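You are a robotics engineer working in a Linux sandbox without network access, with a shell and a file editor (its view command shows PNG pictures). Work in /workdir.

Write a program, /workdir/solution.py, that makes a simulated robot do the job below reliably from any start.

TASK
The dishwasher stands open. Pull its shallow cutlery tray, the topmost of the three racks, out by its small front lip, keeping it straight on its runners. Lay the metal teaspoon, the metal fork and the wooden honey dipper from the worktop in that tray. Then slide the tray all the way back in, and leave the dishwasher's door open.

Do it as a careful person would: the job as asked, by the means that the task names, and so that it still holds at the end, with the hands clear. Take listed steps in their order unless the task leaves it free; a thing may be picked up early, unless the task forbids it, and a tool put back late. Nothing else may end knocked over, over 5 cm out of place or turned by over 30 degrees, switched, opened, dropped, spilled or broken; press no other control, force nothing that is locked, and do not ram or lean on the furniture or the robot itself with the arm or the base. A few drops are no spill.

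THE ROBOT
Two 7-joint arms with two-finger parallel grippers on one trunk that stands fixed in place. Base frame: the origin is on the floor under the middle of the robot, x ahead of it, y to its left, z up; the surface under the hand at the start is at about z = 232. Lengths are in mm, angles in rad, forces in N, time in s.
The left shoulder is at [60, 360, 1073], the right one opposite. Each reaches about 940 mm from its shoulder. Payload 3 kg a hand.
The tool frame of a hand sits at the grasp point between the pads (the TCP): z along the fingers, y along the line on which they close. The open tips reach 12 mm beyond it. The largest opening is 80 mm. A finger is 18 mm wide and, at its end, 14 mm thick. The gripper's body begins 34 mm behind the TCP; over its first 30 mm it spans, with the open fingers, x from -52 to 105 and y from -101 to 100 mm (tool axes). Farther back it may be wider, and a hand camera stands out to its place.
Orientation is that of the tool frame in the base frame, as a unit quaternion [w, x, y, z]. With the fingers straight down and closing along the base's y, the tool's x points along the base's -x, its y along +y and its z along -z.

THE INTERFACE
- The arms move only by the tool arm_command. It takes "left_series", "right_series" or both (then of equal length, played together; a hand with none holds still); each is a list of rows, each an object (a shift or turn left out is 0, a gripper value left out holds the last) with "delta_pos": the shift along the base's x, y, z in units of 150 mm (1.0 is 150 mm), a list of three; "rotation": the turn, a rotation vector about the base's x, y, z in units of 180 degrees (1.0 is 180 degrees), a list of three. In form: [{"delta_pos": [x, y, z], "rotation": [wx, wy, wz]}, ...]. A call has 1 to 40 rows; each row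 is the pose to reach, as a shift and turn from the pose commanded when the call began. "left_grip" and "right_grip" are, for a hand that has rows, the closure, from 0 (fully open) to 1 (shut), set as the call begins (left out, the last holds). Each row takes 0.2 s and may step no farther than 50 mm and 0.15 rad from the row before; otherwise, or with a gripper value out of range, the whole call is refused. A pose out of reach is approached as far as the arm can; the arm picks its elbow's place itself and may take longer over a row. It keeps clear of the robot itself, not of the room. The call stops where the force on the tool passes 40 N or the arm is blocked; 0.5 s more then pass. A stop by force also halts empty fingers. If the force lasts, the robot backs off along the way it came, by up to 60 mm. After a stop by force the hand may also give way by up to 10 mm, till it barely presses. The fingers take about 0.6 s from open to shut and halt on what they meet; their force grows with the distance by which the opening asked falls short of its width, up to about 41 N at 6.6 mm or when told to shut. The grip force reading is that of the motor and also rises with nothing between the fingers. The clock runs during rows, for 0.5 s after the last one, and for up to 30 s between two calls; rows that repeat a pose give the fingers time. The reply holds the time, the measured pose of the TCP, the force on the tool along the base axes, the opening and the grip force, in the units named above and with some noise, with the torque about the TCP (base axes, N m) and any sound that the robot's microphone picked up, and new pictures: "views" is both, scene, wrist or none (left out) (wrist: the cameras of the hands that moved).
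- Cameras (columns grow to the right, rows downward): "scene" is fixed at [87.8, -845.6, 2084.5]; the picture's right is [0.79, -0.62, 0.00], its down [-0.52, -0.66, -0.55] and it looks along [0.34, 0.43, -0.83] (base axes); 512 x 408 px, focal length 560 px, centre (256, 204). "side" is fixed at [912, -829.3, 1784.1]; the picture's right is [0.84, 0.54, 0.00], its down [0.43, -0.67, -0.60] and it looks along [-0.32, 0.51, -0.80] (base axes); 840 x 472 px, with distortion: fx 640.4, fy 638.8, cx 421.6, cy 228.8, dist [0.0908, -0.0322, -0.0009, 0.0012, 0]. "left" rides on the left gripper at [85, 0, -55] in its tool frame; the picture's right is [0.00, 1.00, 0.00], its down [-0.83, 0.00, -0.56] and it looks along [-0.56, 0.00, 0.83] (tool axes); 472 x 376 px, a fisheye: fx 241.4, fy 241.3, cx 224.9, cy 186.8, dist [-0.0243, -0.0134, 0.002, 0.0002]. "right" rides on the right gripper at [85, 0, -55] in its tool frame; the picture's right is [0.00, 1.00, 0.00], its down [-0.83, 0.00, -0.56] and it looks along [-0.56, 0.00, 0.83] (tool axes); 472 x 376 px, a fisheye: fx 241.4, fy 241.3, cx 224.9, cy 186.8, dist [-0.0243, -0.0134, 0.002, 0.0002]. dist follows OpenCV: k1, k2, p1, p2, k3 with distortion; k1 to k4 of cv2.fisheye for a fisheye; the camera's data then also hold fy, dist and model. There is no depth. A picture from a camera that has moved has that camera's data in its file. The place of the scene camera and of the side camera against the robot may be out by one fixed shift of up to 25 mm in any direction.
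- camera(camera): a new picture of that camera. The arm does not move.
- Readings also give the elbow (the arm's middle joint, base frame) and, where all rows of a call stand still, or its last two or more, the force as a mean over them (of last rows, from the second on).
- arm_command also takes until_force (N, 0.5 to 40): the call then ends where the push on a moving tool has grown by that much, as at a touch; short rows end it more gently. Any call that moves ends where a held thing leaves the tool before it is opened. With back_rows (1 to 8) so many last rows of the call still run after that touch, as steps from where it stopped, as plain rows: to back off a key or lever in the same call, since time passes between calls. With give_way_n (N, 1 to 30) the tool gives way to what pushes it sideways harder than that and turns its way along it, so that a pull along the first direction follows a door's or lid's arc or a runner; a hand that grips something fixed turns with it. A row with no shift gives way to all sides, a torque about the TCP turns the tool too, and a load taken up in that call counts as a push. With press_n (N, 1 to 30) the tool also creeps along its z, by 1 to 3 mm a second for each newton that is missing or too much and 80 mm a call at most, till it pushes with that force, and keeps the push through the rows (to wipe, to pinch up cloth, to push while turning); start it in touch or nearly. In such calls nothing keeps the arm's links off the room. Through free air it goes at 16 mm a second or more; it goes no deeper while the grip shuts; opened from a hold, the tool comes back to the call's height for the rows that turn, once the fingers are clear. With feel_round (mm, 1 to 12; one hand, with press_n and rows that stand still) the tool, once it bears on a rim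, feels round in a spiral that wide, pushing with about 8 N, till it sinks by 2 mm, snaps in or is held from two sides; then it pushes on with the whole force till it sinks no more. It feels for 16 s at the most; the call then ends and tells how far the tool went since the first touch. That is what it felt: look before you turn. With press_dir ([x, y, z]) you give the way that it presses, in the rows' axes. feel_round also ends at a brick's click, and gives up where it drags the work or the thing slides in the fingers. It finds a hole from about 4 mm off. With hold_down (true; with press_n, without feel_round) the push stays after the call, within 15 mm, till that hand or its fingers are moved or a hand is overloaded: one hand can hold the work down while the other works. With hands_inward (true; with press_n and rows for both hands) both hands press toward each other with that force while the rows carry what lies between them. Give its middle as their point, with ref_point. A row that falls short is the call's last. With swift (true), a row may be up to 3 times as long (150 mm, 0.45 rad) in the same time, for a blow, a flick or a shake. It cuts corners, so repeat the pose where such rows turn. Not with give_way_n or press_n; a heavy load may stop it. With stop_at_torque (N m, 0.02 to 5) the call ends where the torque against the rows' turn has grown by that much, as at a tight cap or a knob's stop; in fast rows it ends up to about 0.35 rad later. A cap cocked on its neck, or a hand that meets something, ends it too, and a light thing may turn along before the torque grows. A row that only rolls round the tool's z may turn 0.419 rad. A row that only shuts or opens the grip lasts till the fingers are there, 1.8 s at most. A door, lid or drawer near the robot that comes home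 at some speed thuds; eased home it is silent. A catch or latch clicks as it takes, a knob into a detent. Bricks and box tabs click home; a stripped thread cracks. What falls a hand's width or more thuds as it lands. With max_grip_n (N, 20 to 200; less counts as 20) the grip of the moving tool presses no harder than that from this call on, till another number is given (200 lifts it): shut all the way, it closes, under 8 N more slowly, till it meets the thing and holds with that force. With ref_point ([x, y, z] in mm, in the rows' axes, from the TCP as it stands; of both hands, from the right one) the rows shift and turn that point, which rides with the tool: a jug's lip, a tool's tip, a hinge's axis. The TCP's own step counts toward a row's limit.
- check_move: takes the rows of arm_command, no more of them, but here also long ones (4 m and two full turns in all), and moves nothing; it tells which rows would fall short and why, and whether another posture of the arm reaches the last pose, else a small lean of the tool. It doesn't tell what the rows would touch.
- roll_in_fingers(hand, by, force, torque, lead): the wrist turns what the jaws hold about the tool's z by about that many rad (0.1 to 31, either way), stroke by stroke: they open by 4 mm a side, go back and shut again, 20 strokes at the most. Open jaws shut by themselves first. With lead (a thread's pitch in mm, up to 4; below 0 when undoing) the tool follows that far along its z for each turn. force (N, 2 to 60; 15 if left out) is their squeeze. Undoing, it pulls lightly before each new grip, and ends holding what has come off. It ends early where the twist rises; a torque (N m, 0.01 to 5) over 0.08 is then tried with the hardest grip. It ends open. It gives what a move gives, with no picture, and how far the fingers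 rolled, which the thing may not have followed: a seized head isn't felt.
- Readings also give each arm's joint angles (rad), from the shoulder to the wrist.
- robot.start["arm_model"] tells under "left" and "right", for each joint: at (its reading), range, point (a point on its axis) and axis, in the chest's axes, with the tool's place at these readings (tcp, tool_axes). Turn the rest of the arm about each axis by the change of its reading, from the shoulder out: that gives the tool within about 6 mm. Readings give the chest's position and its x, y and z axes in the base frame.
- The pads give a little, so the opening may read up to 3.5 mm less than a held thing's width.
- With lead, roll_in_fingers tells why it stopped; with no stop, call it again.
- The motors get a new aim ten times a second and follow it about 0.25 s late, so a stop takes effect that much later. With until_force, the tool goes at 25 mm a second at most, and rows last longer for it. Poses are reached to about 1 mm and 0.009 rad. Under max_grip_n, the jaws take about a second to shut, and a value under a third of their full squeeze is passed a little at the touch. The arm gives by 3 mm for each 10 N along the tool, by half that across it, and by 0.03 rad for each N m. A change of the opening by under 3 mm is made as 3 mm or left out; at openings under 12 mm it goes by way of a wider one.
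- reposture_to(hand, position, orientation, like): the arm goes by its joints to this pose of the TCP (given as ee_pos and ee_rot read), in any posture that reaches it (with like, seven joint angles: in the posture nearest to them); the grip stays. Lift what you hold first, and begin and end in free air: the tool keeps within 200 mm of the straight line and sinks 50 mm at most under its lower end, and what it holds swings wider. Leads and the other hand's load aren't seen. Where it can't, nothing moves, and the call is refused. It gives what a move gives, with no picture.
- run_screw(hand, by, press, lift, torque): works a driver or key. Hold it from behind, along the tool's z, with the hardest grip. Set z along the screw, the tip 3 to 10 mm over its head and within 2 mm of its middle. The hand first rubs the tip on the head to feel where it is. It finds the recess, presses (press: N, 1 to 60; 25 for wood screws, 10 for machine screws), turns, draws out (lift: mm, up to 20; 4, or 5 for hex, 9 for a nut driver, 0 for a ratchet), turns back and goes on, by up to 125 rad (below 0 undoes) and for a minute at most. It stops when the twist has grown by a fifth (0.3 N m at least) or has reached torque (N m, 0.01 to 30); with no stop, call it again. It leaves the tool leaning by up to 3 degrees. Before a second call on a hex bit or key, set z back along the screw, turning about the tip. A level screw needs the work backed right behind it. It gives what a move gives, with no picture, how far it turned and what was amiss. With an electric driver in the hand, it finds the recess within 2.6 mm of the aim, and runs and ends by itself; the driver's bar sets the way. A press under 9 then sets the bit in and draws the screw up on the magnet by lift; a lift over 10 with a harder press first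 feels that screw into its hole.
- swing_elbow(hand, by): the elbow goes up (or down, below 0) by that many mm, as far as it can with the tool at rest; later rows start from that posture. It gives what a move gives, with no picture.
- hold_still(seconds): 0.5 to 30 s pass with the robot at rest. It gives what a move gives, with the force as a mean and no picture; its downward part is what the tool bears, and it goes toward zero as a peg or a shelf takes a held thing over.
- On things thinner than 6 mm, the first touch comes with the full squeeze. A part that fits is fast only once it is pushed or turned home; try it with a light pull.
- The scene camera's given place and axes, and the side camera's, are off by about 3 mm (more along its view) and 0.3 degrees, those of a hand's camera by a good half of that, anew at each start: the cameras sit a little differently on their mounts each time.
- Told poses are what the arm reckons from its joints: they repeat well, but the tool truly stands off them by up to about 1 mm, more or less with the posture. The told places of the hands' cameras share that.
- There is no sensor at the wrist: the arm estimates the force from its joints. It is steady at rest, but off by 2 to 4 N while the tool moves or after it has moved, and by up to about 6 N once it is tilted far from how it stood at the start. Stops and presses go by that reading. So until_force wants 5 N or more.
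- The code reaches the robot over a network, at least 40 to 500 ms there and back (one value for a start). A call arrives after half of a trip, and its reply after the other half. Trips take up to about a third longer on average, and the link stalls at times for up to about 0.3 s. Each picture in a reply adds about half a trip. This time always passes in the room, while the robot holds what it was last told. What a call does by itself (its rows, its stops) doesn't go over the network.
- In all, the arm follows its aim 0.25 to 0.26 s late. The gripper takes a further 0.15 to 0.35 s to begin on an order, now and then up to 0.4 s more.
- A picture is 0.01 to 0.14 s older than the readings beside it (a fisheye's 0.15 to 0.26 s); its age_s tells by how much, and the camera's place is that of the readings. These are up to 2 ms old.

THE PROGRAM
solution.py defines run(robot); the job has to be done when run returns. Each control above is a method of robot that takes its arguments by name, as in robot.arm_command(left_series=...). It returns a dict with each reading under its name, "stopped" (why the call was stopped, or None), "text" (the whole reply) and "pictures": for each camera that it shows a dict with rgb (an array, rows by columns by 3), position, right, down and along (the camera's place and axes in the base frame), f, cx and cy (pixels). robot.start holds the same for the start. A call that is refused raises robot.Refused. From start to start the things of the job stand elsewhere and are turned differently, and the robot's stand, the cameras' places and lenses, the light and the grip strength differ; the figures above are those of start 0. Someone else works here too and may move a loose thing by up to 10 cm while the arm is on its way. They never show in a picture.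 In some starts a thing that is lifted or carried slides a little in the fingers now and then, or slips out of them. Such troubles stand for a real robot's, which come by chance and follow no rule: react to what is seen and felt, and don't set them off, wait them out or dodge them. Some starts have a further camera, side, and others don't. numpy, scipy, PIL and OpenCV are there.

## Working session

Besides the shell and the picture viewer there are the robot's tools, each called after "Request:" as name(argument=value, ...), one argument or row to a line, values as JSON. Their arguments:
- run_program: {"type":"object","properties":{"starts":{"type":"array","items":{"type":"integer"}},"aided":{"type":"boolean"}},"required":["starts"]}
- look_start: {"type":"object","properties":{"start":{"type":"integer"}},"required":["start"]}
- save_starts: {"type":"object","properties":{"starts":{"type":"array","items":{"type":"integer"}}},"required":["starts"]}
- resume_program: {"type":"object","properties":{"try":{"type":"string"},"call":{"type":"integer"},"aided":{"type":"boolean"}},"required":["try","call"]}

Start 0 reads:
t: 0.0
left_ee_pos: [630.2, 107.0, 1122.8]
left_ee_rot: [0.0, 0.0, 1.0, 0.0]
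left_ft_force: [0.0, 0.0, 0.0]
left_ft_torque: [0.0, 0.0, 0.0]
left_width: 80.0
left_finger_force: 0.0
left_joint angles: [0.344, 0.204, 0.082, 1.67, -0.017, 1.265, 0.429]
left_elbow: [194.3, 305.1, 1366.1]
right_ee_pos: [416.5, -379.1, 1127.4]
right_ee_rot: [0.0, 0.0, 1.0, 0.0]
right_ft_force: [0.0, 0.0, 0.0]
right_ft_torque: [0.0, 0.0, 0.0]
right_width: 80.0
right_finger_force: 0.0
right_joint angles: [-0.023, -0.637, -0.026, 2.525, -0.016, 1.253, -0.038]
right_elbow: [-61.9, -358.8, 1376.0]
chest position: [0.1, -0.0, 1073.1]
chest axes: [[1.0, 0.0004, 0.0], [-0.0004, 1.0, 0.0], [0.0, 0.0, 1.0]]
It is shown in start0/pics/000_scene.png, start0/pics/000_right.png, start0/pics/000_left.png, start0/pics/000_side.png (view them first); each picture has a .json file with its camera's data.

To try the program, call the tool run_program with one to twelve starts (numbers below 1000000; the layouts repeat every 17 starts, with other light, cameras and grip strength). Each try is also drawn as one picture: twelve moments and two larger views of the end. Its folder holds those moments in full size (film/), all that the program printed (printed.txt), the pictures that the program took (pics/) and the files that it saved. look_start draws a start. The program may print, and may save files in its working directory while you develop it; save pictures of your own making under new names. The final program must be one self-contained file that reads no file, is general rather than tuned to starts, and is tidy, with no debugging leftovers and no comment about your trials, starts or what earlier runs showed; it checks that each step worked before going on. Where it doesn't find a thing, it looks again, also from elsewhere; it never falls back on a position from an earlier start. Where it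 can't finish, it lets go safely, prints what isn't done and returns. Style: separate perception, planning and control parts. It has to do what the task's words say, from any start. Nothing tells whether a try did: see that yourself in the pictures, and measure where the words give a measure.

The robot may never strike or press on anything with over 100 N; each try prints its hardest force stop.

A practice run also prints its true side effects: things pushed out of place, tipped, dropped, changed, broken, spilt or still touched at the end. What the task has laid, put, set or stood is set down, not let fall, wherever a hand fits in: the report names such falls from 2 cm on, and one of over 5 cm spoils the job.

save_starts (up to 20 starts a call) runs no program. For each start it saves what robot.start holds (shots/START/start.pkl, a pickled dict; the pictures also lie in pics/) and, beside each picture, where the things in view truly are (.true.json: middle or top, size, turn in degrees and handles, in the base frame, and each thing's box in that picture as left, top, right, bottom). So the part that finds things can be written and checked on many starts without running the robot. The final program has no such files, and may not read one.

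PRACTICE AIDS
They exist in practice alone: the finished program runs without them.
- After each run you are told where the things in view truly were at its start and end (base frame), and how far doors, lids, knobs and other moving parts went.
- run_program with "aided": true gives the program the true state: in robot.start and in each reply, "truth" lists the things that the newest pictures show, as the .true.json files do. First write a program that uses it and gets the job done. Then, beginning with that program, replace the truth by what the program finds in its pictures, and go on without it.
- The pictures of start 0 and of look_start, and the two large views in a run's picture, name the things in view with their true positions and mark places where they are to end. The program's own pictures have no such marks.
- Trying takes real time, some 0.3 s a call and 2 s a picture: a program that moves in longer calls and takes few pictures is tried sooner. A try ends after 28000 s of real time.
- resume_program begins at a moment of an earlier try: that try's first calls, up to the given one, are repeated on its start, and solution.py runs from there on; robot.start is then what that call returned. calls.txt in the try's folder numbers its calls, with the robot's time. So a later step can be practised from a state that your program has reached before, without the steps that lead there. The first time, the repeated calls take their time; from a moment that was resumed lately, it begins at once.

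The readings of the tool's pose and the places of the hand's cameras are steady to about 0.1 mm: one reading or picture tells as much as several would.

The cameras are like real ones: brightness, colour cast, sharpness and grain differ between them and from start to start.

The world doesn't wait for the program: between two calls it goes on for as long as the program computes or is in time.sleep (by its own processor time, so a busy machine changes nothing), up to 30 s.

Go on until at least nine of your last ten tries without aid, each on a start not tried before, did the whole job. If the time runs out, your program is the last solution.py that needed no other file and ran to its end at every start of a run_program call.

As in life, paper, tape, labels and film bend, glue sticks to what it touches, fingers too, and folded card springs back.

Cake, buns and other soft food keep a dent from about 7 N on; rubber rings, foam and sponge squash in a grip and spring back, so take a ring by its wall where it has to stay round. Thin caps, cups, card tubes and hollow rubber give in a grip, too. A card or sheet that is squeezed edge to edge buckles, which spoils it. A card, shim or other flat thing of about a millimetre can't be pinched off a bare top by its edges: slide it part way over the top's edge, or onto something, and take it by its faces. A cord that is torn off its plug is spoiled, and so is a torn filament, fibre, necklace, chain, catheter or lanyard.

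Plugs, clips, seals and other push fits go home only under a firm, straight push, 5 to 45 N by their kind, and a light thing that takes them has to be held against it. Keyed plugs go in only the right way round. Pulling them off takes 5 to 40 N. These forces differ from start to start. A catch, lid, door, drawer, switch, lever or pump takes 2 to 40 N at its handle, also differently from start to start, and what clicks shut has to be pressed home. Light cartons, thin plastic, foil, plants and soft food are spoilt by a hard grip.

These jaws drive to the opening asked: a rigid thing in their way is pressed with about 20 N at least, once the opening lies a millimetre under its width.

```bash
cd /workdir; ls -laR . | head -50; cat start0/pics/*.json; nproc; free -g; python3 -c "import numpy, scipy, cv2, PIL; print(numpy.__version__, scipy.__version__, cv2.__version__, PIL.__version__)"; python3 --version; pip list 2>/dev/null
```

```text
.:
total 16
drwxr-xr-x  4 agent agent 4096 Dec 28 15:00 .
drwxr-xr-x 22 root  root  4096 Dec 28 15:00 ..
drwxr-xr-x  2 agent agent 4096 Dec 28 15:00 pics
drwxr-xr-x  3 agent agent 4096 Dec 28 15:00 start0

./pics:
total 8
drwxr-xr-x 2 agent agent 4096 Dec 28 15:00 .
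drwxr-xr-x 4 agent agent 4096 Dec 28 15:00 ..

./start0:
total 12
drwxr-xr-x 3 agent agent 4096 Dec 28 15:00 .
drwxr-xr-x 4 agent agent 4096 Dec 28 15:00 ..
drwxr-xr-x 2 agent agent 4096 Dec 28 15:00 pics

./start0/pics:
total 1444
drwxr-xr-x 2 agent agent   4096 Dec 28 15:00 .
drwxr-xr-x 3 agent agent   4096 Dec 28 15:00 ..
-rw-r--r-- 1 agent agent    271 Jan  1  1970 000_left.json
-rw-r--r-- 1 agent agent 256525 Jan  1  1970 000_left.png
-rw-r--r-- 1 agent agent    271 Jan  1  1970 000_right.json
-rw-r--r-- 1 agent agent 233448 Jan  1  1970 000_right.png
-rw-r--r-- 1 agent agent    192 Jan  1  1970 000_scene.json
-rw-r--r-- 1 agent agent 317119 Jan  1  1970 000_scene.png
-rw-r--r-- 1 agent agent    274 Jan  1  1970 000_side.json
-rw-r--r-- 1 agent agent 639934 Jan  1  1970 000_side.png
{"position": [545.2, 107.4, 1177.5], "right": [0.0008, 1.0, -0.0005], "down": [0.8264, -0.0003, 0.5629], "along": [0.5629, -0.0009, -0.8265], "f": 241.4, "cx": 224.9, "cy": 186.8, "fy": 241.3, "dist": [-0.0243, -0.0134, 0.002, 0.0002], "model": "fisheye", "age_s": 0.218}{"position": [332.5, -379.1, 1181.8], "right": [0.0011, 1.0, 0.0003], "down": [0.8274, -0.0012, 0.5616], "along": [0.5616, -0.0003, -0.8274], "f": 241.4, "cx": 224.9, "cy": 186.8, "fy": 241.3, "dist": [-0.0243, -0.0134, 0.002, 0.0002], "model": "fisheye", "age_s": 0.182}{"position": [87.8, -845.6, 2084.5], "right": [0.787, -0.617, 0.0], "down": [-0.515, -0.6569, -0.5506], "along": [0.3397, 0.4333, -0.8347], "f": 560.5, "cx": 256.0, "cy": 204.0, "age_s": 0.02}{"position": [912.0, -829.3, 1784.1], "right": [0.842, 0.5394, 0.0], "down": [0.4312, -0.6731, -0.6008], "along": [-0.3241, 0.5059, -0.7994], "f": 640.4, "cx": 421.6, "cy": 228.8, "fy": 638.8, "dist": [0.0908, -0.0322, -0.0009, 0.0012, 0], "model": "radial", "age_s":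 0.044}2
               total        used        free      shared  buff/cache   available
Mem:               3           0           3           0           0           3
Swap:              0           0           0
2.3.5 1.16.1 4.12.0 12.3.0
Python 3.13.15
```

View /workdir/start0/pics/000_scene.png

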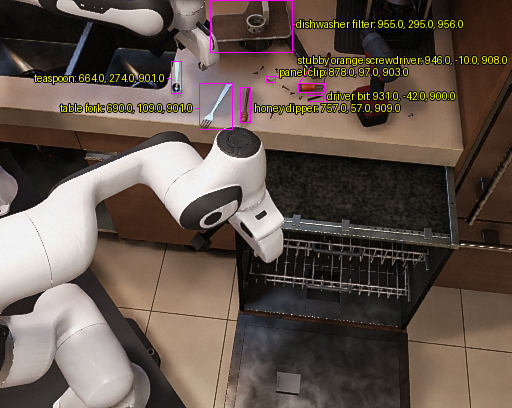

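View /workdir/start0/pics/000_right.png

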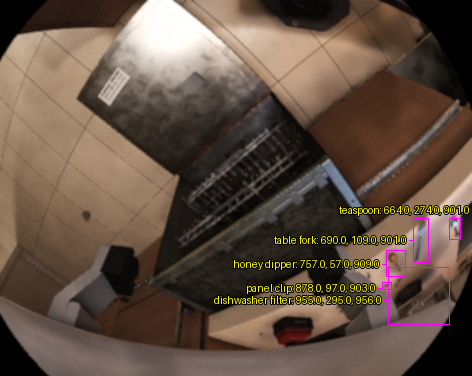

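View /workdir/start0/pics/000_left.png

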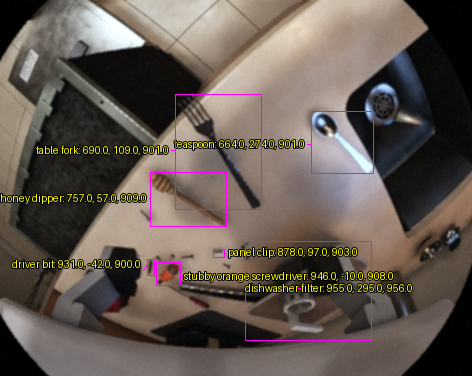

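View /workdir/start0/pics/000_side.png

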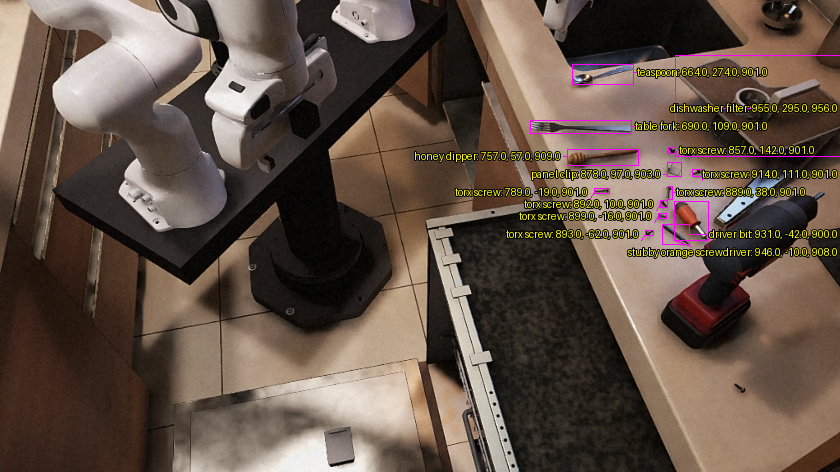

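Request:
save_starts(
  starts=[0,1,2,3,4,5,6,7,8,9,10,11,12,13,14,15,16],
)

```text
shots/0: start.pkl, pics/000_scene.true.json, pics/000_right.true.json, pics/000_left.true.json, pics/000_side.true.json
shots/1: start.pkl, pics/000_scene.true.json, pics/000_right.true.json, pics/000_left.true.json, pics/000_side.true.json
shots/2: start.pkl, pics/000_scene.true.json, pics/000_right.true.json, pics/000_left.true.json, pics/000_side.true.json
shots/3: start.pkl, pics/000_scene.true.json, pics/000_right.true.json, pics/000_left.true.json, pics/000_side.true.json
shots/4: start.pkl, pics/000_scene.true.json, pics/000_right.true.json, pics/000_left.true.json, pics/000_side.true.json
shots/5: start.pkl, pics/000_scene.true.json, pics/000_right.true.json, pics/000_left.true.json, pics/000_side.true.json
shots/6: start.pkl, pics/000_scene.true.json, pics/000_right.true.json, pics/000_left.true.json, pics/000_side.true.json
shots/7: start.pkl, pics/000_scene.true.json, pics/000_right.true.json, pics/000_left.true.json, pics/000_side.true.json
shots/8: start.pkl, pics/000_scene.true.json, pics/000_right.true.json, pics/000_left.true.json, pics/000_side.true.json
shots/9: start.pkl, pics/000_scene.true.json, pics/000_right.true.json, pics/000_left.true.json, pics/000_side.true.json
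shots/10: start.pkl, pics/000_scene.true.json, pics/000_right.true.json, pics/000_left.true.json, pics/000_side.true.json
shots/11: start.pkl, pics/000_scene.true.json, pics/000_right.true.json, pics/000_left.true.json, pics/000_side.true.json
shots/12: start.pkl, pics/000_scene.true.json, pics/000_right.true.json, pics/000_left.true.json, pics/000_side.true.json
shots/13: start.pkl, pics/000_scene.true.json, pics/000_right.true.json, pics/000_left.true.json, pics/000_side.true.json
shots/14: start.pkl, pics/000_scene.true.json, pics/000_right.true.json, pics/000_left.true.json, pics/000_side.true.json
shots/15: start.pkl, pics/000_scene.true.json, pics/000_right.true.json, pics/000_left.true.json, pics/000_side.true.json
shots/16: start.pkl, pics/000_scene.true.json, pics/000_right.true.json, pics/000_left.true.json, pics/000_side.true.json
```

Request:
look_start(
  start=1,
)

```text
t: 0.0
left_ee_pos: [334.8, 28.7, 1123.8]
left_ee_rot: [0.0, -0.001, 1.0, 0.0]
left_ft_force: [0.0, 0.0, 0.0]
left_ft_torque: [0.0, 0.0, 0.0]
left_width: 80.0
left_finger_force: 0.1
left_joint angles: [0.737, -0.396, 0.127, 2.342, 0.052, 1.194, 0.834]
left_elbow: [18.0, 382.9, 1396.1]
right_ee_pos: [476.5, -306.4, 1119.6]
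right_ee_rot: [0.0, 0.0, 1.0, -0.001]
right_ft_force: [0.0, 0.0, 0.0]
right_ft_torque: [0.0, 0.0, 0.0]
right_width: 80.0
right_finger_force: 0.1
right_joint angles: [0.038, -0.426, 0.08, 2.382, 0.033, 1.185, 0.098]
right_elbow: [4.0, -355.1, 1394.9]
chest position: [-0.1, -0.3, 1073.0]
chest axes: [[1.0, 0.0004, 0.0], [-0.0004, 1.0, 0.0], [0.0, 0.0, 1.0]]
pictures: runs/002_start1/pics/000_scene.png, runs/002_start1/pics/000_right.png, runs/002_start1/pics/000_left.png, runs/002_start1/pics/000_side.png
```

```bash
cd /workdir; ls -R shots/0 runs; cat shots/0/pics/000_scene.true.json; echo; cat shots/0/pics/000_left.true.json; echo; python3 -c "
import pickle
d=pickle.load(open('shots/0/start.pkl','rb'))
for k,v in d.items():
    if k!='pictures': print(k,':',v)
for k,v in d['pictures'].items(): print(k,{a:(b if a!='rgb' else b.shape) for a,b in v.items()})
"
```

```text
runs:
002_start1

runs/002_start1:
pics

runs/002_start1/pics:
000_left.json
000_left.png
000_right.json
000_right.png
000_scene.json
000_scene.png
000_side.json
000_side.png

shots/0:
pics
start.pkl

shots/0/pics:
000_left.json
000_left.png
000_left.true.json
000_right.json
000_right.png
000_right.true.json
000_scene.json
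000_scene.png
000_scene.true.json
000_side.json
000_side.png
000_side.true.json
{"time_s": 0.0, "things": [{"name": "teaspoon", "centre": [664.0, 274.0, 901.0], "size": [140.0, 28.0, 8.0], "yaw": -125.0, "tilt": 0, "foot_top_z": [897.0, 905.0], "box": [171, 61, 181, 93]}, {"name": "table fork", "centre": [690.0, 109.0, 901.0], "size": [190.0, 25.0, 8.0], "yaw": -150.0, "tilt": 0, "foot_top_z": [897.0, 905.0], "box": [199, 83, 232, 129]}, {"name": "honey dipper", "centre": [757.0, 57.0, 909.0], "size": [140.0, 24.0, 24.0], "yaw": -134.0, "tilt": 0, "foot_top_z": [897.0, 921.0], "box": [240, 87, 250, 122]}, {"name": "torx screw", "centre": [789.0, -19.0, 901.0], "size": [25.0, 8.0, 8.0], "yaw": 34.0, "tilt": 0, "foot_top_z": [897.0, 905.0]}, {"name": "torx screw", "centre": [857.0, 142.0, 901.0], "size": [15.0, 8.0, 8.0], "yaw": -35.0, "tilt": 0, "foot_top_z": [897.0, 905.0]}, {"name": "panel clip", "centre": [878.0, 97.0, 903.0], "size": [22.0, 18.0, 13.0], "yaw": 5.0, "tilt": 0, "foot_top_z": [897.0, 910.0], "box": [266, 76, 275, 82]}, {"name": "torx screw", "centre": [889.0, 38.0, 901.0], "size": [25.0, 8.0, 8.0], "yaw": 106.0, "tilt": 0, "foot_top_z": [897.0, 905.0]}, {"name": "torx screw", "centre": [892.0, 10.0, 901.0], "size": [15.0, 8.0, 8.0], "yaw": 153.0, "tilt": 0, "foot_top_z": [897.0, 905.0]}, {"name": "torx screw", "centre": [914.0, 111.0, 901.0], "size": [15.0, 8.0, 8.0], "yaw": 59.0, "tilt": 0, "foot_top_z": [897.0, 905.0]}, {"name": "torx screw", "centre": [899.0, -16.0, 901.0], "size": [15.0, 8.0, 8.0], "yaw": -160.0, "tilt": 0, "foot_top_z": [897.0, 905.0]}, {"name": "torx screw", "centre": [893.0, -62.0, 901.0], "size": [15.0, 8.0, 8.0], "yaw": -113.0, "tilt": 0, "foot_top_z": [897.0, 905.0]}, {"name": "stubby orange screwdriver", "centre": [946.0, -10.0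, 908.0], "size": [81.0, 22.0, 22.0], "yaw": -37.0, "tilt": 0, "foot_top_z": [897.0, 919.0], "box": [298, 83, 324, 92]}, {"name": "dishwasher filter", "centre": [955.0, 295.0, 956.0], "size": [240.0, 205.0, 119.0], "yaw": -33.0, "tilt": 0, "foot_top_z": [897.0, 1016.0], "handles": [[995.0, 272.0, 1010.0]], "box": [210, 0, 292, 52]}, {"name": "driver bit", "centre": [931.0, -42.0, 900.0], "size": [50.0, 6.0, 6.0], "yaw": -17.0, "tilt": 0, "foot_top_z": [897.0, 903.0], "box": [307, 95, 323, 101]}]}
{"time_s": 0.0, "things": [{"name": "teaspoon", "centre": [664.0, 274.0, 901.0], "size": [140.0, 28.0, 8.0], "yaw": -125.0, "tilt": 0, "foot_top_z": [897.0, 905.0], "box": [311, 111, 373, 173]}, {"name": "table fork", "centre": [690.0, 109.0, 901.0], "size": [190.0, 25.0, 8.0], "yaw": -150.0, "tilt": 0, "foot_top_z": [897.0, 905.0], "box": [175, 94, 261, 209]}, {"name": "honey dipper", "centre": [757.0, 57.0, 909.0], "size": [140.0, 24.0, 24.0], "yaw": -134.0, "tilt": 0, "foot_top_z": [897.0, 921.0], "box": [150, 172, 226, 226]}, {"name": "torx screw", "centre": [789.0, -19.0, 901.0], "size": [25.0, 8.0, 8.0], "yaw": 34.0, "tilt": 0, "foot_top_z": [897.0, 905.0]}, {"name": "torx screw", "centre": [857.0, 142.0, 901.0], "size": [15.0, 8.0, 8.0], "yaw": -35.0, "tilt": 0, "foot_top_z": [897.0, 905.0]}, {"name": "panel clip", "centre": [878.0, 97.0, 903.0], "size": [22.0, 18.0, 13.0], "yaw": 5.0, "tilt": 0, "foot_top_z": [897.0, 910.0], "box": [213, 249, 224, 257]}, {"name": "torx screw", "centre": [889.0, 38.0, 901.0], "size": [25.0, 8.0, 8.0], "yaw": 106.0, "tilt": 0, "foot_top_z": [897.0, 905.0]}, {"name": "torx screw", "centre": [892.0, 10.0, 901.0], "size": [15.0, 8.0, 8.0], "yaw": 153.0, "tilt": 0, "foot_top_z": [897.0, 905.0]}, {"name": "torx screw", "centre": [914.0, 111.0,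 901.0], "size": [15.0, 8.0, 8.0], "yaw": 59.0, "tilt": 0, "foot_top_z": [897.0, 905.0]}, {"name": "torx screw", "centre": [899.0, -16.0, 901.0], "size": [15.0, 8.0, 8.0], "yaw": -160.0, "tilt": 0, "foot_top_z": [897.0, 905.0]}, {"name": "torx screw", "centre": [893.0, -62.0, 901.0], "size": [15.0, 8.0, 8.0], "yaw": -113.0, "tilt": 0, "foot_top_z": [897.0, 905.0]}, {"name": "stubby orange screwdriver", "centre": [946.0, -10.0, 908.0], "size": [81.0, 22.0, 22.0], "yaw": -37.0, "tilt": 0, "foot_top_z": [897.0, 919.0], "box": [156, 262, 180, 285]}, {"name": "dishwasher filter", "centre": [955.0, 295.0, 956.0], "size": [240.0, 205.0, 119.0], "yaw": -33.0, "tilt": 0, "foot_top_z": [897.0, 1016.0], "handles": [[995.0, 272.0, 1010.0]], "box": [245, 241, 371, 340]}, {"name": "driver bit", "centre": [931.0, -42.0, 900.0], "size": [50.0, 6.0, 6.0], "yaw": -17.0, "tilt": 0, "foot_top_z": [897.0, 903.0], "box": [147, 259, 154, 275]}]}
stopped : None
text : t: 0.0
left_ee_pos: [630.2, 107.0, 1122.8]
left_ee_rot: [0.0, 0.0, 1.0, 0.0]
left_ft_force: [0.0, 0.0, 0.0]
left_ft_torque: [0.0, 0.0, 0.0]
left_width: 80.0
left_finger_force: 0.0
left_joint angles: [0.344, 0.204, 0.082, 1.67, -0.017, 1.265, 0.429]
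left_elbow: [194.3, 305.1, 1366.1]
right_ee_pos: [416.5, -379.1, 1127.4]
right_ee_rot: [0.0, 0.0, 1.0, 0.0]
right_ft_force: [0.0, 0.0, 0.0]
right_ft_torque: [0.0, 0.0, 0.0]
right_width: 80.0
right_finger_force: 0.0
right_joint angles: [-0.023, -0.637, -0.026, 2.525, -0.016, 1.253, -0.038]
right_elbow: [-61.9, -358.8, 1376.0]
chest position: [0.1, -0.0, 1073.1]
chest axes: [[1.0, 0.0004, 0.0], [-0.0004, 1.0, 0.0], [0.0, 0.0, 1.0]]
t : 0.0
left_ee_pos : [630.2, 107.0, 1122.8]
left_ee_rot : [0.0, 0.0, 1.0, 0.0]
left_ft_force : [0.0, 0.0, 0.0]
left_ft_torque : [0.0, 0.0, 0.0]
left_width : 80.0
left_finger_force : 0.0
left_joint angles : [0.344, 0.204, 0.082, 1.67, -0.017, 1.265, 0.429]
left_elbow : [194.3, 305.1, 1366.1]
right_ee_pos : [416.5, -379.1, 1127.4]
right_ee_rot : [0.0, 0.0, 1.0, 0.0]
right_ft_force : [0.0, 0.0, 0.0]
right_ft_torque : [0.0, 0.0, 0.0]
right_width : 80.0
right_finger_force : 0.0
right_joint angles : [-0.023, -0.637, -0.026, 2.525, -0.016, 1.253, -0.038]
right_elbow : [-61.9, -358.8, 1376.0]
chest position : [0.1, -0.0, 1073.1]
chest axes : [[1.0, 0.0004, 0.0], [-0.0004, 1.0, 0.0], [0.0, 0.0, 1.0]]
arm_model : {'left': {'at': [0.34313, 0.20455, 0.0829, 1.67063, -0.01763, 1.26624, 0.42935], 'range': [[-2.86234, 2.86234], [-1.72788, 1.72788], [-2.86234, 2.86234], [0.10472, 3.03687], [-2.86234, 2.86234], [-0.57596, 3.12414], [-3.64774, 2.07694]], 'point': [[60.0, 360.0, 0.0], [60.0, 360.0, 0.0], [120.4, 338.4, 309.4], [194.0, 304.9, 292.7], [550.1, 143.3, 256.6], [550.1, 143.3, 256.6], [630.2, 106.7, 149.7]], 'axis': [[0.0, 0.0, -1.0], [0.3364, 0.9417, 0.0], [-0.1913, 0.0683, -0.9792], [0.4116, 0.9112, -0.0168], [-0.8675, 0.3974, 0.2991], [0.4165, 0.9092, 0.0001], [-0.0008, 0.0003, 1.0]], 'slides': [False, False, False, False, False, False, False], 'tcp':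 [630.3, 106.6, 49.7], 'tool_axes': [[-1.0, 0.0001, -0.0008], [0.0001, 1.0, -0.0003], [0.0008, -0.0003, -1.0]]}, 'right': {'at': [-0.02339, -0.63687, -0.02618, 2.52567, -0.01588, 1.2535, -0.0391], 'range': [[-2.86234, 2.86234], [-1.72788, 1.72788], [-2.86234, 2.86234], [0.10472, 3.03687], [-2.86234, 2.86234], [-0.57596, 3.12414], [-3.64774, 2.07694]], 'point': [[60.0, -360.0, 0.0], [60.0, -360.0, 0.0], [-127.9, -355.6, 254.0], [-61.7, -359.3, 303.1], [328.5, -376.0, 261.4], [328.5, -376.0, 261.4], [416.4, -379.4, 154.3]], 'axis': [[0.0, 0.0, 1.0], [0.0234, 0.9997, 0.0], [-0.5946, 0.0139, 0.8039], [0.0444, 0.9989, 0.0156], [0.9491, -0.0373, -0.3127], [0.0394, 0.9992, 0.0004], [-0.0006, 0.0004, -1.0]], 'slides': [False, False, False, False, False, False, False], 'tcp': [416.3, -379.4, 54.3], 'tool_axes': [[-1.0, 0.0004, 0.0006], [0.0004, 1.0, 0.0004], [-0.0006, 0.0004, -1.0]]}}
scene {'position': array([  87.8, -845.6, 2084.5]), 'right': array([ 0.787, -0.617,  0.   ]), 'down': array([-0.515 , -0.6569, -0.5506]), 'along': array([ 0.3397,  0.4333, -0.8347]), 'f': 560.5, 'cx': 256.0, 'cy': 204.0, 'age_s': 0.02, 'rgb': (408, 512, 3)}
right {'position': array([ 332.5, -379.1, 1181.8]), 'right': array([1.1e-03, 1.0e+00, 3.0e-04]), 'down': array([ 0.8274, -0.0012,  0.5616]), 'along': array([ 5.616e-01, -3.000e-04, -8.274e-01]), 'f': 241.4, 'cx': 224.9, 'cy': 186.8, 'fy': 241.3, 'dist': array([-0.0243, -0.0134,  0.002 ,  0.0002]), 'model': 'fisheye', 'age_s': 0.182, 'rgb': (376, 472, 3)}
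left {'position': array([ 545.2,  107.4, 1177.5]), 'right': array([ 8.e-04,  1.e+00, -5.e-04]), 'down': array([ 8.264e-01, -3.000e-04,  5.629e-01]), 'along': array([ 0.5629, -0.0009, -0.8265]), 'f': 241.4, 'cx': 224.9, 'cy': 186.8, 'fy': 241.3, 'dist': array([-0.0243, -0.0134,  0.002 ,  0.0002]), 'model': 'fisheye', 'age_s': 0.218, 'rgb': (376, 472, 3)}
side {'position': array([ 912. , -829.3, 1784.1]), 'right': array([0.842 , 0.5394, 0.    ]), 'down': array([ 0.4312, -0.6731, -0.6008]), 'along': array([-0.3241,  0.5059, -0.7994]), 'f': 640.4, 'cx': 421.6, 'cy': 228.8, 'fy': 638.8, 'dist': array([ 0.0908, -0.0322, -0.0009,  0.0012,  0.    ]), 'model': 'radial', 'age_s': 0.044, 'rgb': (472, 840, 3)}
```

```bash
cd /workdir; mkdir -p view; cat > mont.py <<'E'
import pickle, numpy as np, cv2, json, glob
for cam in ['scene','left','right','side']:
    ims=[]
    for s in range(17):
        d=pickle.load(open(f'shots/{s}/start.pkl','rb'))
        if cam not in d['pictures']: continue
        im=d['pictures'][cam]['rgb'][:,:,::-1].copy()
        cv2.putText(im,str(s),(5,25),0,0.9,(0,255,255),2)
        ims.append(im)
    print(cam,len(ims),set(i.shape for i in ims))
    h=max(i.shape[0] for i in ims); w=max(i.shape[1] for i in ims)
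    ims=[cv2.copyMakeBorder(i,0,h-i.shape[0],0,w-i.shape[1],0) for i in ims]
    while len(ims)%9: ims.append(ims[0]*0)
    for k in range(len(ims)//9):
        m=np.vstack([np.hstack(ims[k*9+r*3:k*9+r*3+3]) for r in range(3)])
        cv2.imwrite(f'view/m_{cam}_{k}.jpg',m,[1,92])
for s in range(17):
    d=pickle.load(open(f'shots/{s}/start.pkl','rb'))
    th={}
    for f in glob.glob(f'shots/{s}/pics/*.true.json'):
        for t in json.load(open(f))['things']:
            th[t['name']]=t
    print(s,d['left_ee_pos'],d['right_ee_pos'],list(d['pictures']), np.round(d['pictures']['scene']['position']))
    for n in ['teaspoon','table fork','honey dipper']:
        t=th.get(n)
        print('    ',n,t and (t['centre'],t['size'],t['yaw'],t['foot_top_z']))
    print('    ',[k for k in th if k not in ['teaspoon','table fork','honey dipper']])
E
python3 mont.py
```

```text
scene 17 {(408, 512, 3)}
left 17 {(376, 472, 3)}
right 17 {(376, 472, 3)}
side 17 {(472, 840, 3)}
0 [630.2, 107.0, 1122.8] [416.5, -379.1, 1127.4] ['scene', 'right', 'left', 'side'] [  88. -846. 2084.]
     teaspoon ([664.0, 274.0, 901.0], [140.0, 28.0, 8.0], -125.0, [897.0, 905.0])
     table fork ([690.0, 109.0, 901.0], [190.0, 25.0, 8.0], -150.0, [897.0, 905.0])
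     honey dipper ([757.0, 57.0, 909.0], [140.0, 24.0, 24.0], -134.0, [897.0, 921.0])
     ['torx screw', 'panel clip', 'stubby orange screwdriver', 'dishwasher filter', 'driver bit']
1 [334.8, 28.7, 1123.8] [476.5, -306.4, 1119.6] ['scene', 'right', 'left', 'side'] [ -38. -829. 1520.]
     teaspoon ([742.0, 28.0, 901.0], [140.0, 28.0, 8.0], 34.0, [897.0, 905.0])
     table fork ([735.0, 142.0, 901.0], [190.0, 25.0, 8.0], 45.0, [897.0, 905.0])
     honey dipper ([629.0, 181.0, 909.0], [140.0, 24.0, 24.0], -65.0, [897.0, 921.0])
     ['dishwasher cutlery rack']
2 [667.0, 160.3, 1157.2] [445.5, -275.7, 1203.1] ['scene', 'right', 'left', 'side'] [  993. -1064.  1577.]
     teaspoon ([735.0, 55.0, 901.0], [140.0, 28.0, 8.0], 27.0, [897.0, 905.0])
     table fork ([605.0, 125.0, 901.0], [190.0, 25.0, 8.0], 138.0, [897.0, 905.0])
     honey dipper ([770.0, 261.0, 909.0], [140.0, 24.0, 24.0], -50.0, [897.0, 921.0])
     ['dishwasher cutlery rack', 'panel clip', 'dishwasher filter', 'stubby orange screwdriver', 'driver bit']
3 [649.0, 77.3, 1198.4] [501.9, -418.0, 1132.9] ['scene', 'right', 'left', 'side'] [  873. -1144.  1527.]
     teaspoon ([719.0, 72.0, 901.0], [140.0, 28.0, 8.0], 62.0, [897.0, 905.0])
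     table fork ([706.0, 194.0, 901.0], [190.0, 25.0, 8.0], -133.0, [897.0, 905.0])
     honey dipper ([672.0, 249.0, 909.0], [140.0, 24.0, 24.0], -117.0, [897.0, 921.0])
     ['torx screw', 'panel clip', 'stubby orange screwdriver', 'driver bit', 'dishwasher filter', 'drill chuck']
4 [335.0, 28.2, 1179.9] [425.4, -350.3, 1196.7] ['scene', 'right', 'left', 'side'] [  962. -1369.  1793.]
     teaspoon ([790.0, 46.0, 901.0], [140.0, 28.0, 8.0], 139.0, [897.0, 905.0])
     table fork ([651.0, 165.0, 901.0], [190.0, 25.0, 8.0], -137.0, [897.0, 905.0])
     honey dipper ([662.0, 272.0, 909.0], [140.0, 24.0, 24.0], -127.0, [897.0, 921.0])
     []
5 [334.6, 29.0, 1174.3] [481.2, -301.7, 1124.1] ['scene', 'right', 'left', 'side'] [ -70. -857. 1479.]
     teaspoon ([741.0, 44.0, 901.0], [140.0, 28.0, 8.0], 1.0, [897.0, 905.0])
     table fork ([728.0, 174.0, 901.0], [190.0, 25.0, 8.0], -141.0, [897.0, 905.0])
     honey dipper ([596.0, 210.0, 909.0], [140.0, 24.0, 24.0], -72.0, [897.0, 921.0])
     ['dishwasher cutlery rack']
6 [568.0, 181.2, 1172.9] [491.6, -332.8, 1188.4] ['scene', 'right', 'left', 'side'] [1073. -914. 1630.]
     teaspoon ([651.0, 321.0, 901.0], [140.0, 28.0, 8.0], -146.0, [897.0, 905.0])
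     table fork ([665.0, 212.0, 901.0], [190.0, 25.0, 8.0], 45.0, [897.0, 905.0])
     honey dipper ([562.0, 260.0, 909.0], [140.0, 24.0, 24.0], -49.0, [897.0, 921.0])
     ['torx screw', 'panel clip', 'dishwasher filter', 'stubby orange screwdriver']
7 [623.9, 132.2, 1105.4] [522.5, -359.4, 1161.2] ['scene', 'right', 'left', 'side'] [  750. -1002.  1693.]
     teaspoon ([834.0, -110.0, 901.0], [140.0, 28.0, 8.0], 135.0, [897.0, 905.0])
     table fork ([700.0, 177.0, 901.0], [190.0, 25.0, 8.0], 45.0, [897.0, 905.0])
     honey dipper ([608.0, 186.0, 909.0], [140.0, 24.0, 24.0], -128.0, [897.0, 921.0])
     ['torx screw', 'panel clip', 'dishwasher filter', 'stubby orange screwdriver', 'driver bit']
8 [644.3, 77.6, 1189.0] [518.0, -305.2, 1123.0] ['scene', 'right', 'left', 'side'] [  178. -1119.  1348.]
     teaspoon ([658.0, 120.0, 901.0], [140.0, 28.0, 8.0], 46.0, [897.0, 905.0])
     table fork ([665.0, 212.0, 901.0], [190.0, 25.0, 8.0], 45.0, [897.0, 905.0])
     honey dipper ([604.0, 233.0, 909.0], [140.0, 24.0, 24.0], -130.0, [897.0, 921.0])
     ['dishwasher cutlery rack', 'panel clip', 'stubby orange screwdriver', 'driver bit', 'drill chuck', 'drill direction switch', 'drill trigger', 'cordless drill', 'dishwasher filter']
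9 [587.5, 99.3, 1161.1] [584.9, -346.6, 1110.7] ['scene', 'right', 'left', 'side'] [ 128. -926. 1592.]
     teaspoon ([690.0, 88.0, 901.0], [140.0, 28.0, 8.0], 162.0, [897.0, 905.0])
     table fork ([665.0, 212.0, 901.0], [190.0, 25.0, 8.0], 45.0, [897.0, 905.0])
     honey dipper ([578.0, 255.0, 909.0], [140.0, 24.0, 24.0], -146.0, [897.0, 921.0])
     ['torx screw', 'panel clip', 'stubby orange screwdriver', 'driver bit', 'drill direction switch', 'dishwasher filter', 'cordless drill']
10 [582.8, 115.1, 1191.1] [432.8, -313.6, 1105.7] ['scene', 'right', 'left', 'side'] [  883. -1074.  1526.]
     teaspoon ([684.0, 143.0, 901.0], [140.0, 28.0, 8.0], 43.0, [897.0, 905.0])
     table fork ([665.0, 212.0, 901.0], [190.0, 25.0, 8.0], 45.0, [897.0, 905.0])
     honey dipper ([672.0, 326.0, 909.0], [140.0, 24.0, 24.0], -128.0, [897.0, 921.0])
     ['panel clip', 'stubby orange screwdriver', 'driver bit']
11 [512.1, 132.7, 1204.1] [470.1, -372.3, 1155.4] ['scene', 'right', 'left', 'side'] [  265. -1186.  1335.]
     teaspoon ([721.0, 58.0, 901.0], [140.0, 28.0, 8.0], 92.0, [897.0, 905.0])
     table fork ([688.0, 157.0, 901.0], [190.0, 25.0, 8.0], 42.0, [897.0, 905.0])
     honey dipper ([609.0, 193.0, 909.0], [140.0, 24.0, 24.0], 13.0, [897.0, 921.0])
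     ['dishwasher cutlery rack']
12 [499.9, 117.9, 1147.7] [428.4, -404.6, 1135.7] ['scene', 'right', 'left', 'side'] [ 873. -909. 1783.]
     teaspoon ([711.0, 9.0, 901.0], [140.0, 28.0, 8.0], -33.0, [897.0, 905.0])
     table fork ([726.0, 174.0, 901.0], [190.0, 25.0, 8.0], -135.0, [897.0, 905.0])
     honey dipper ([703.0, 226.0, 909.0], [140.0, 24.0, 24.0], -144.0, [897.0, 921.0])
     []
13 [527.3, 110.8, 1126.5] [519.8, -289.3, 1102.8] ['scene', 'right', 'left', 'side'] [ 980. -963. 1653.]
     teaspoon ([702.0, 77.0, 901.0], [140.0, 28.0, 8.0], 71.0, [897.0, 905.0])
     table fork ([685.0, 185.0, 901.0], [190.0, 25.0, 8.0], 42.0, [897.0, 905.0])
     honey dipper ([651.0, 226.0, 909.0], [140.0, 24.0, 24.0], 45.0, [897.0, 921.0])
     ['torx screw', 'panel clip']
14 [655.0, 138.4, 1191.7] [496.5, -313.8, 1110.3] ['scene', 'right', 'left', 'side'] [  512. -1056.  1659.]
     teaspoon ([751.0, 93.0, 901.0], [140.0, 28.0, 8.0], 2.0, [897.0, 905.0])
     table fork ([700.0, 177.0, 901.0], [190.0, 25.0, 8.0], 45.0, [897.0, 905.0])
     honey dipper ([593.0, 180.0, 909.0], [140.0, 24.0, 24.0], -130.0, [897.0, 921.0])
     ['panel clip', 'dishwasher filter', 'stubby orange screwdriver', 'driver bit']
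15 [582.5, 130.4, 1147.0] [531.1, -433.7, 1191.9] ['scene', 'right', 'left', 'side'] [ 898.  472. 1773.]
     teaspoon ([771.0, 78.0, 901.0], [140.0, 28.0, 8.0], 45.0, [897.0, 905.0])
     table fork ([830.0, 355.0, 901.0], [190.0, 25.0, 8.0], -138.0, [897.0, 905.0])
     honey dipper ([655.0, 131.0, 909.0], [140.0, 24.0, 24.0], 37.0, [897.0, 921.0])
     ['torx screw', 'panel clip']
16 [651.9, 158.4, 1121.0] [513.6, -399.7, 1142.1] ['scene', 'right', 'left', 'side'] [ -351. -1472.  1817.]
     teaspoon ([703.0, 61.0, 901.0], [140.0, 28.0, 8.0], -107.0, [897.0, 905.0])
     table fork ([665.0, 212.0, 901.0], [190.0, 25.0, 8.0], 45.0, [897.0, 905.0])
     honey dipper ([642.0, 263.0, 909.0], [140.0, 24.0, 24.0], 52.0, [897.0, 921.0])
     ['dishwasher cutlery rack', 'torx screw', 'panel clip', 'stubby orange screwdriver', 'dishwasher filter', 'driver bit', 'drill chuck', 'lower spray arm', 'small red screwdriver', 'cordless drill']
```

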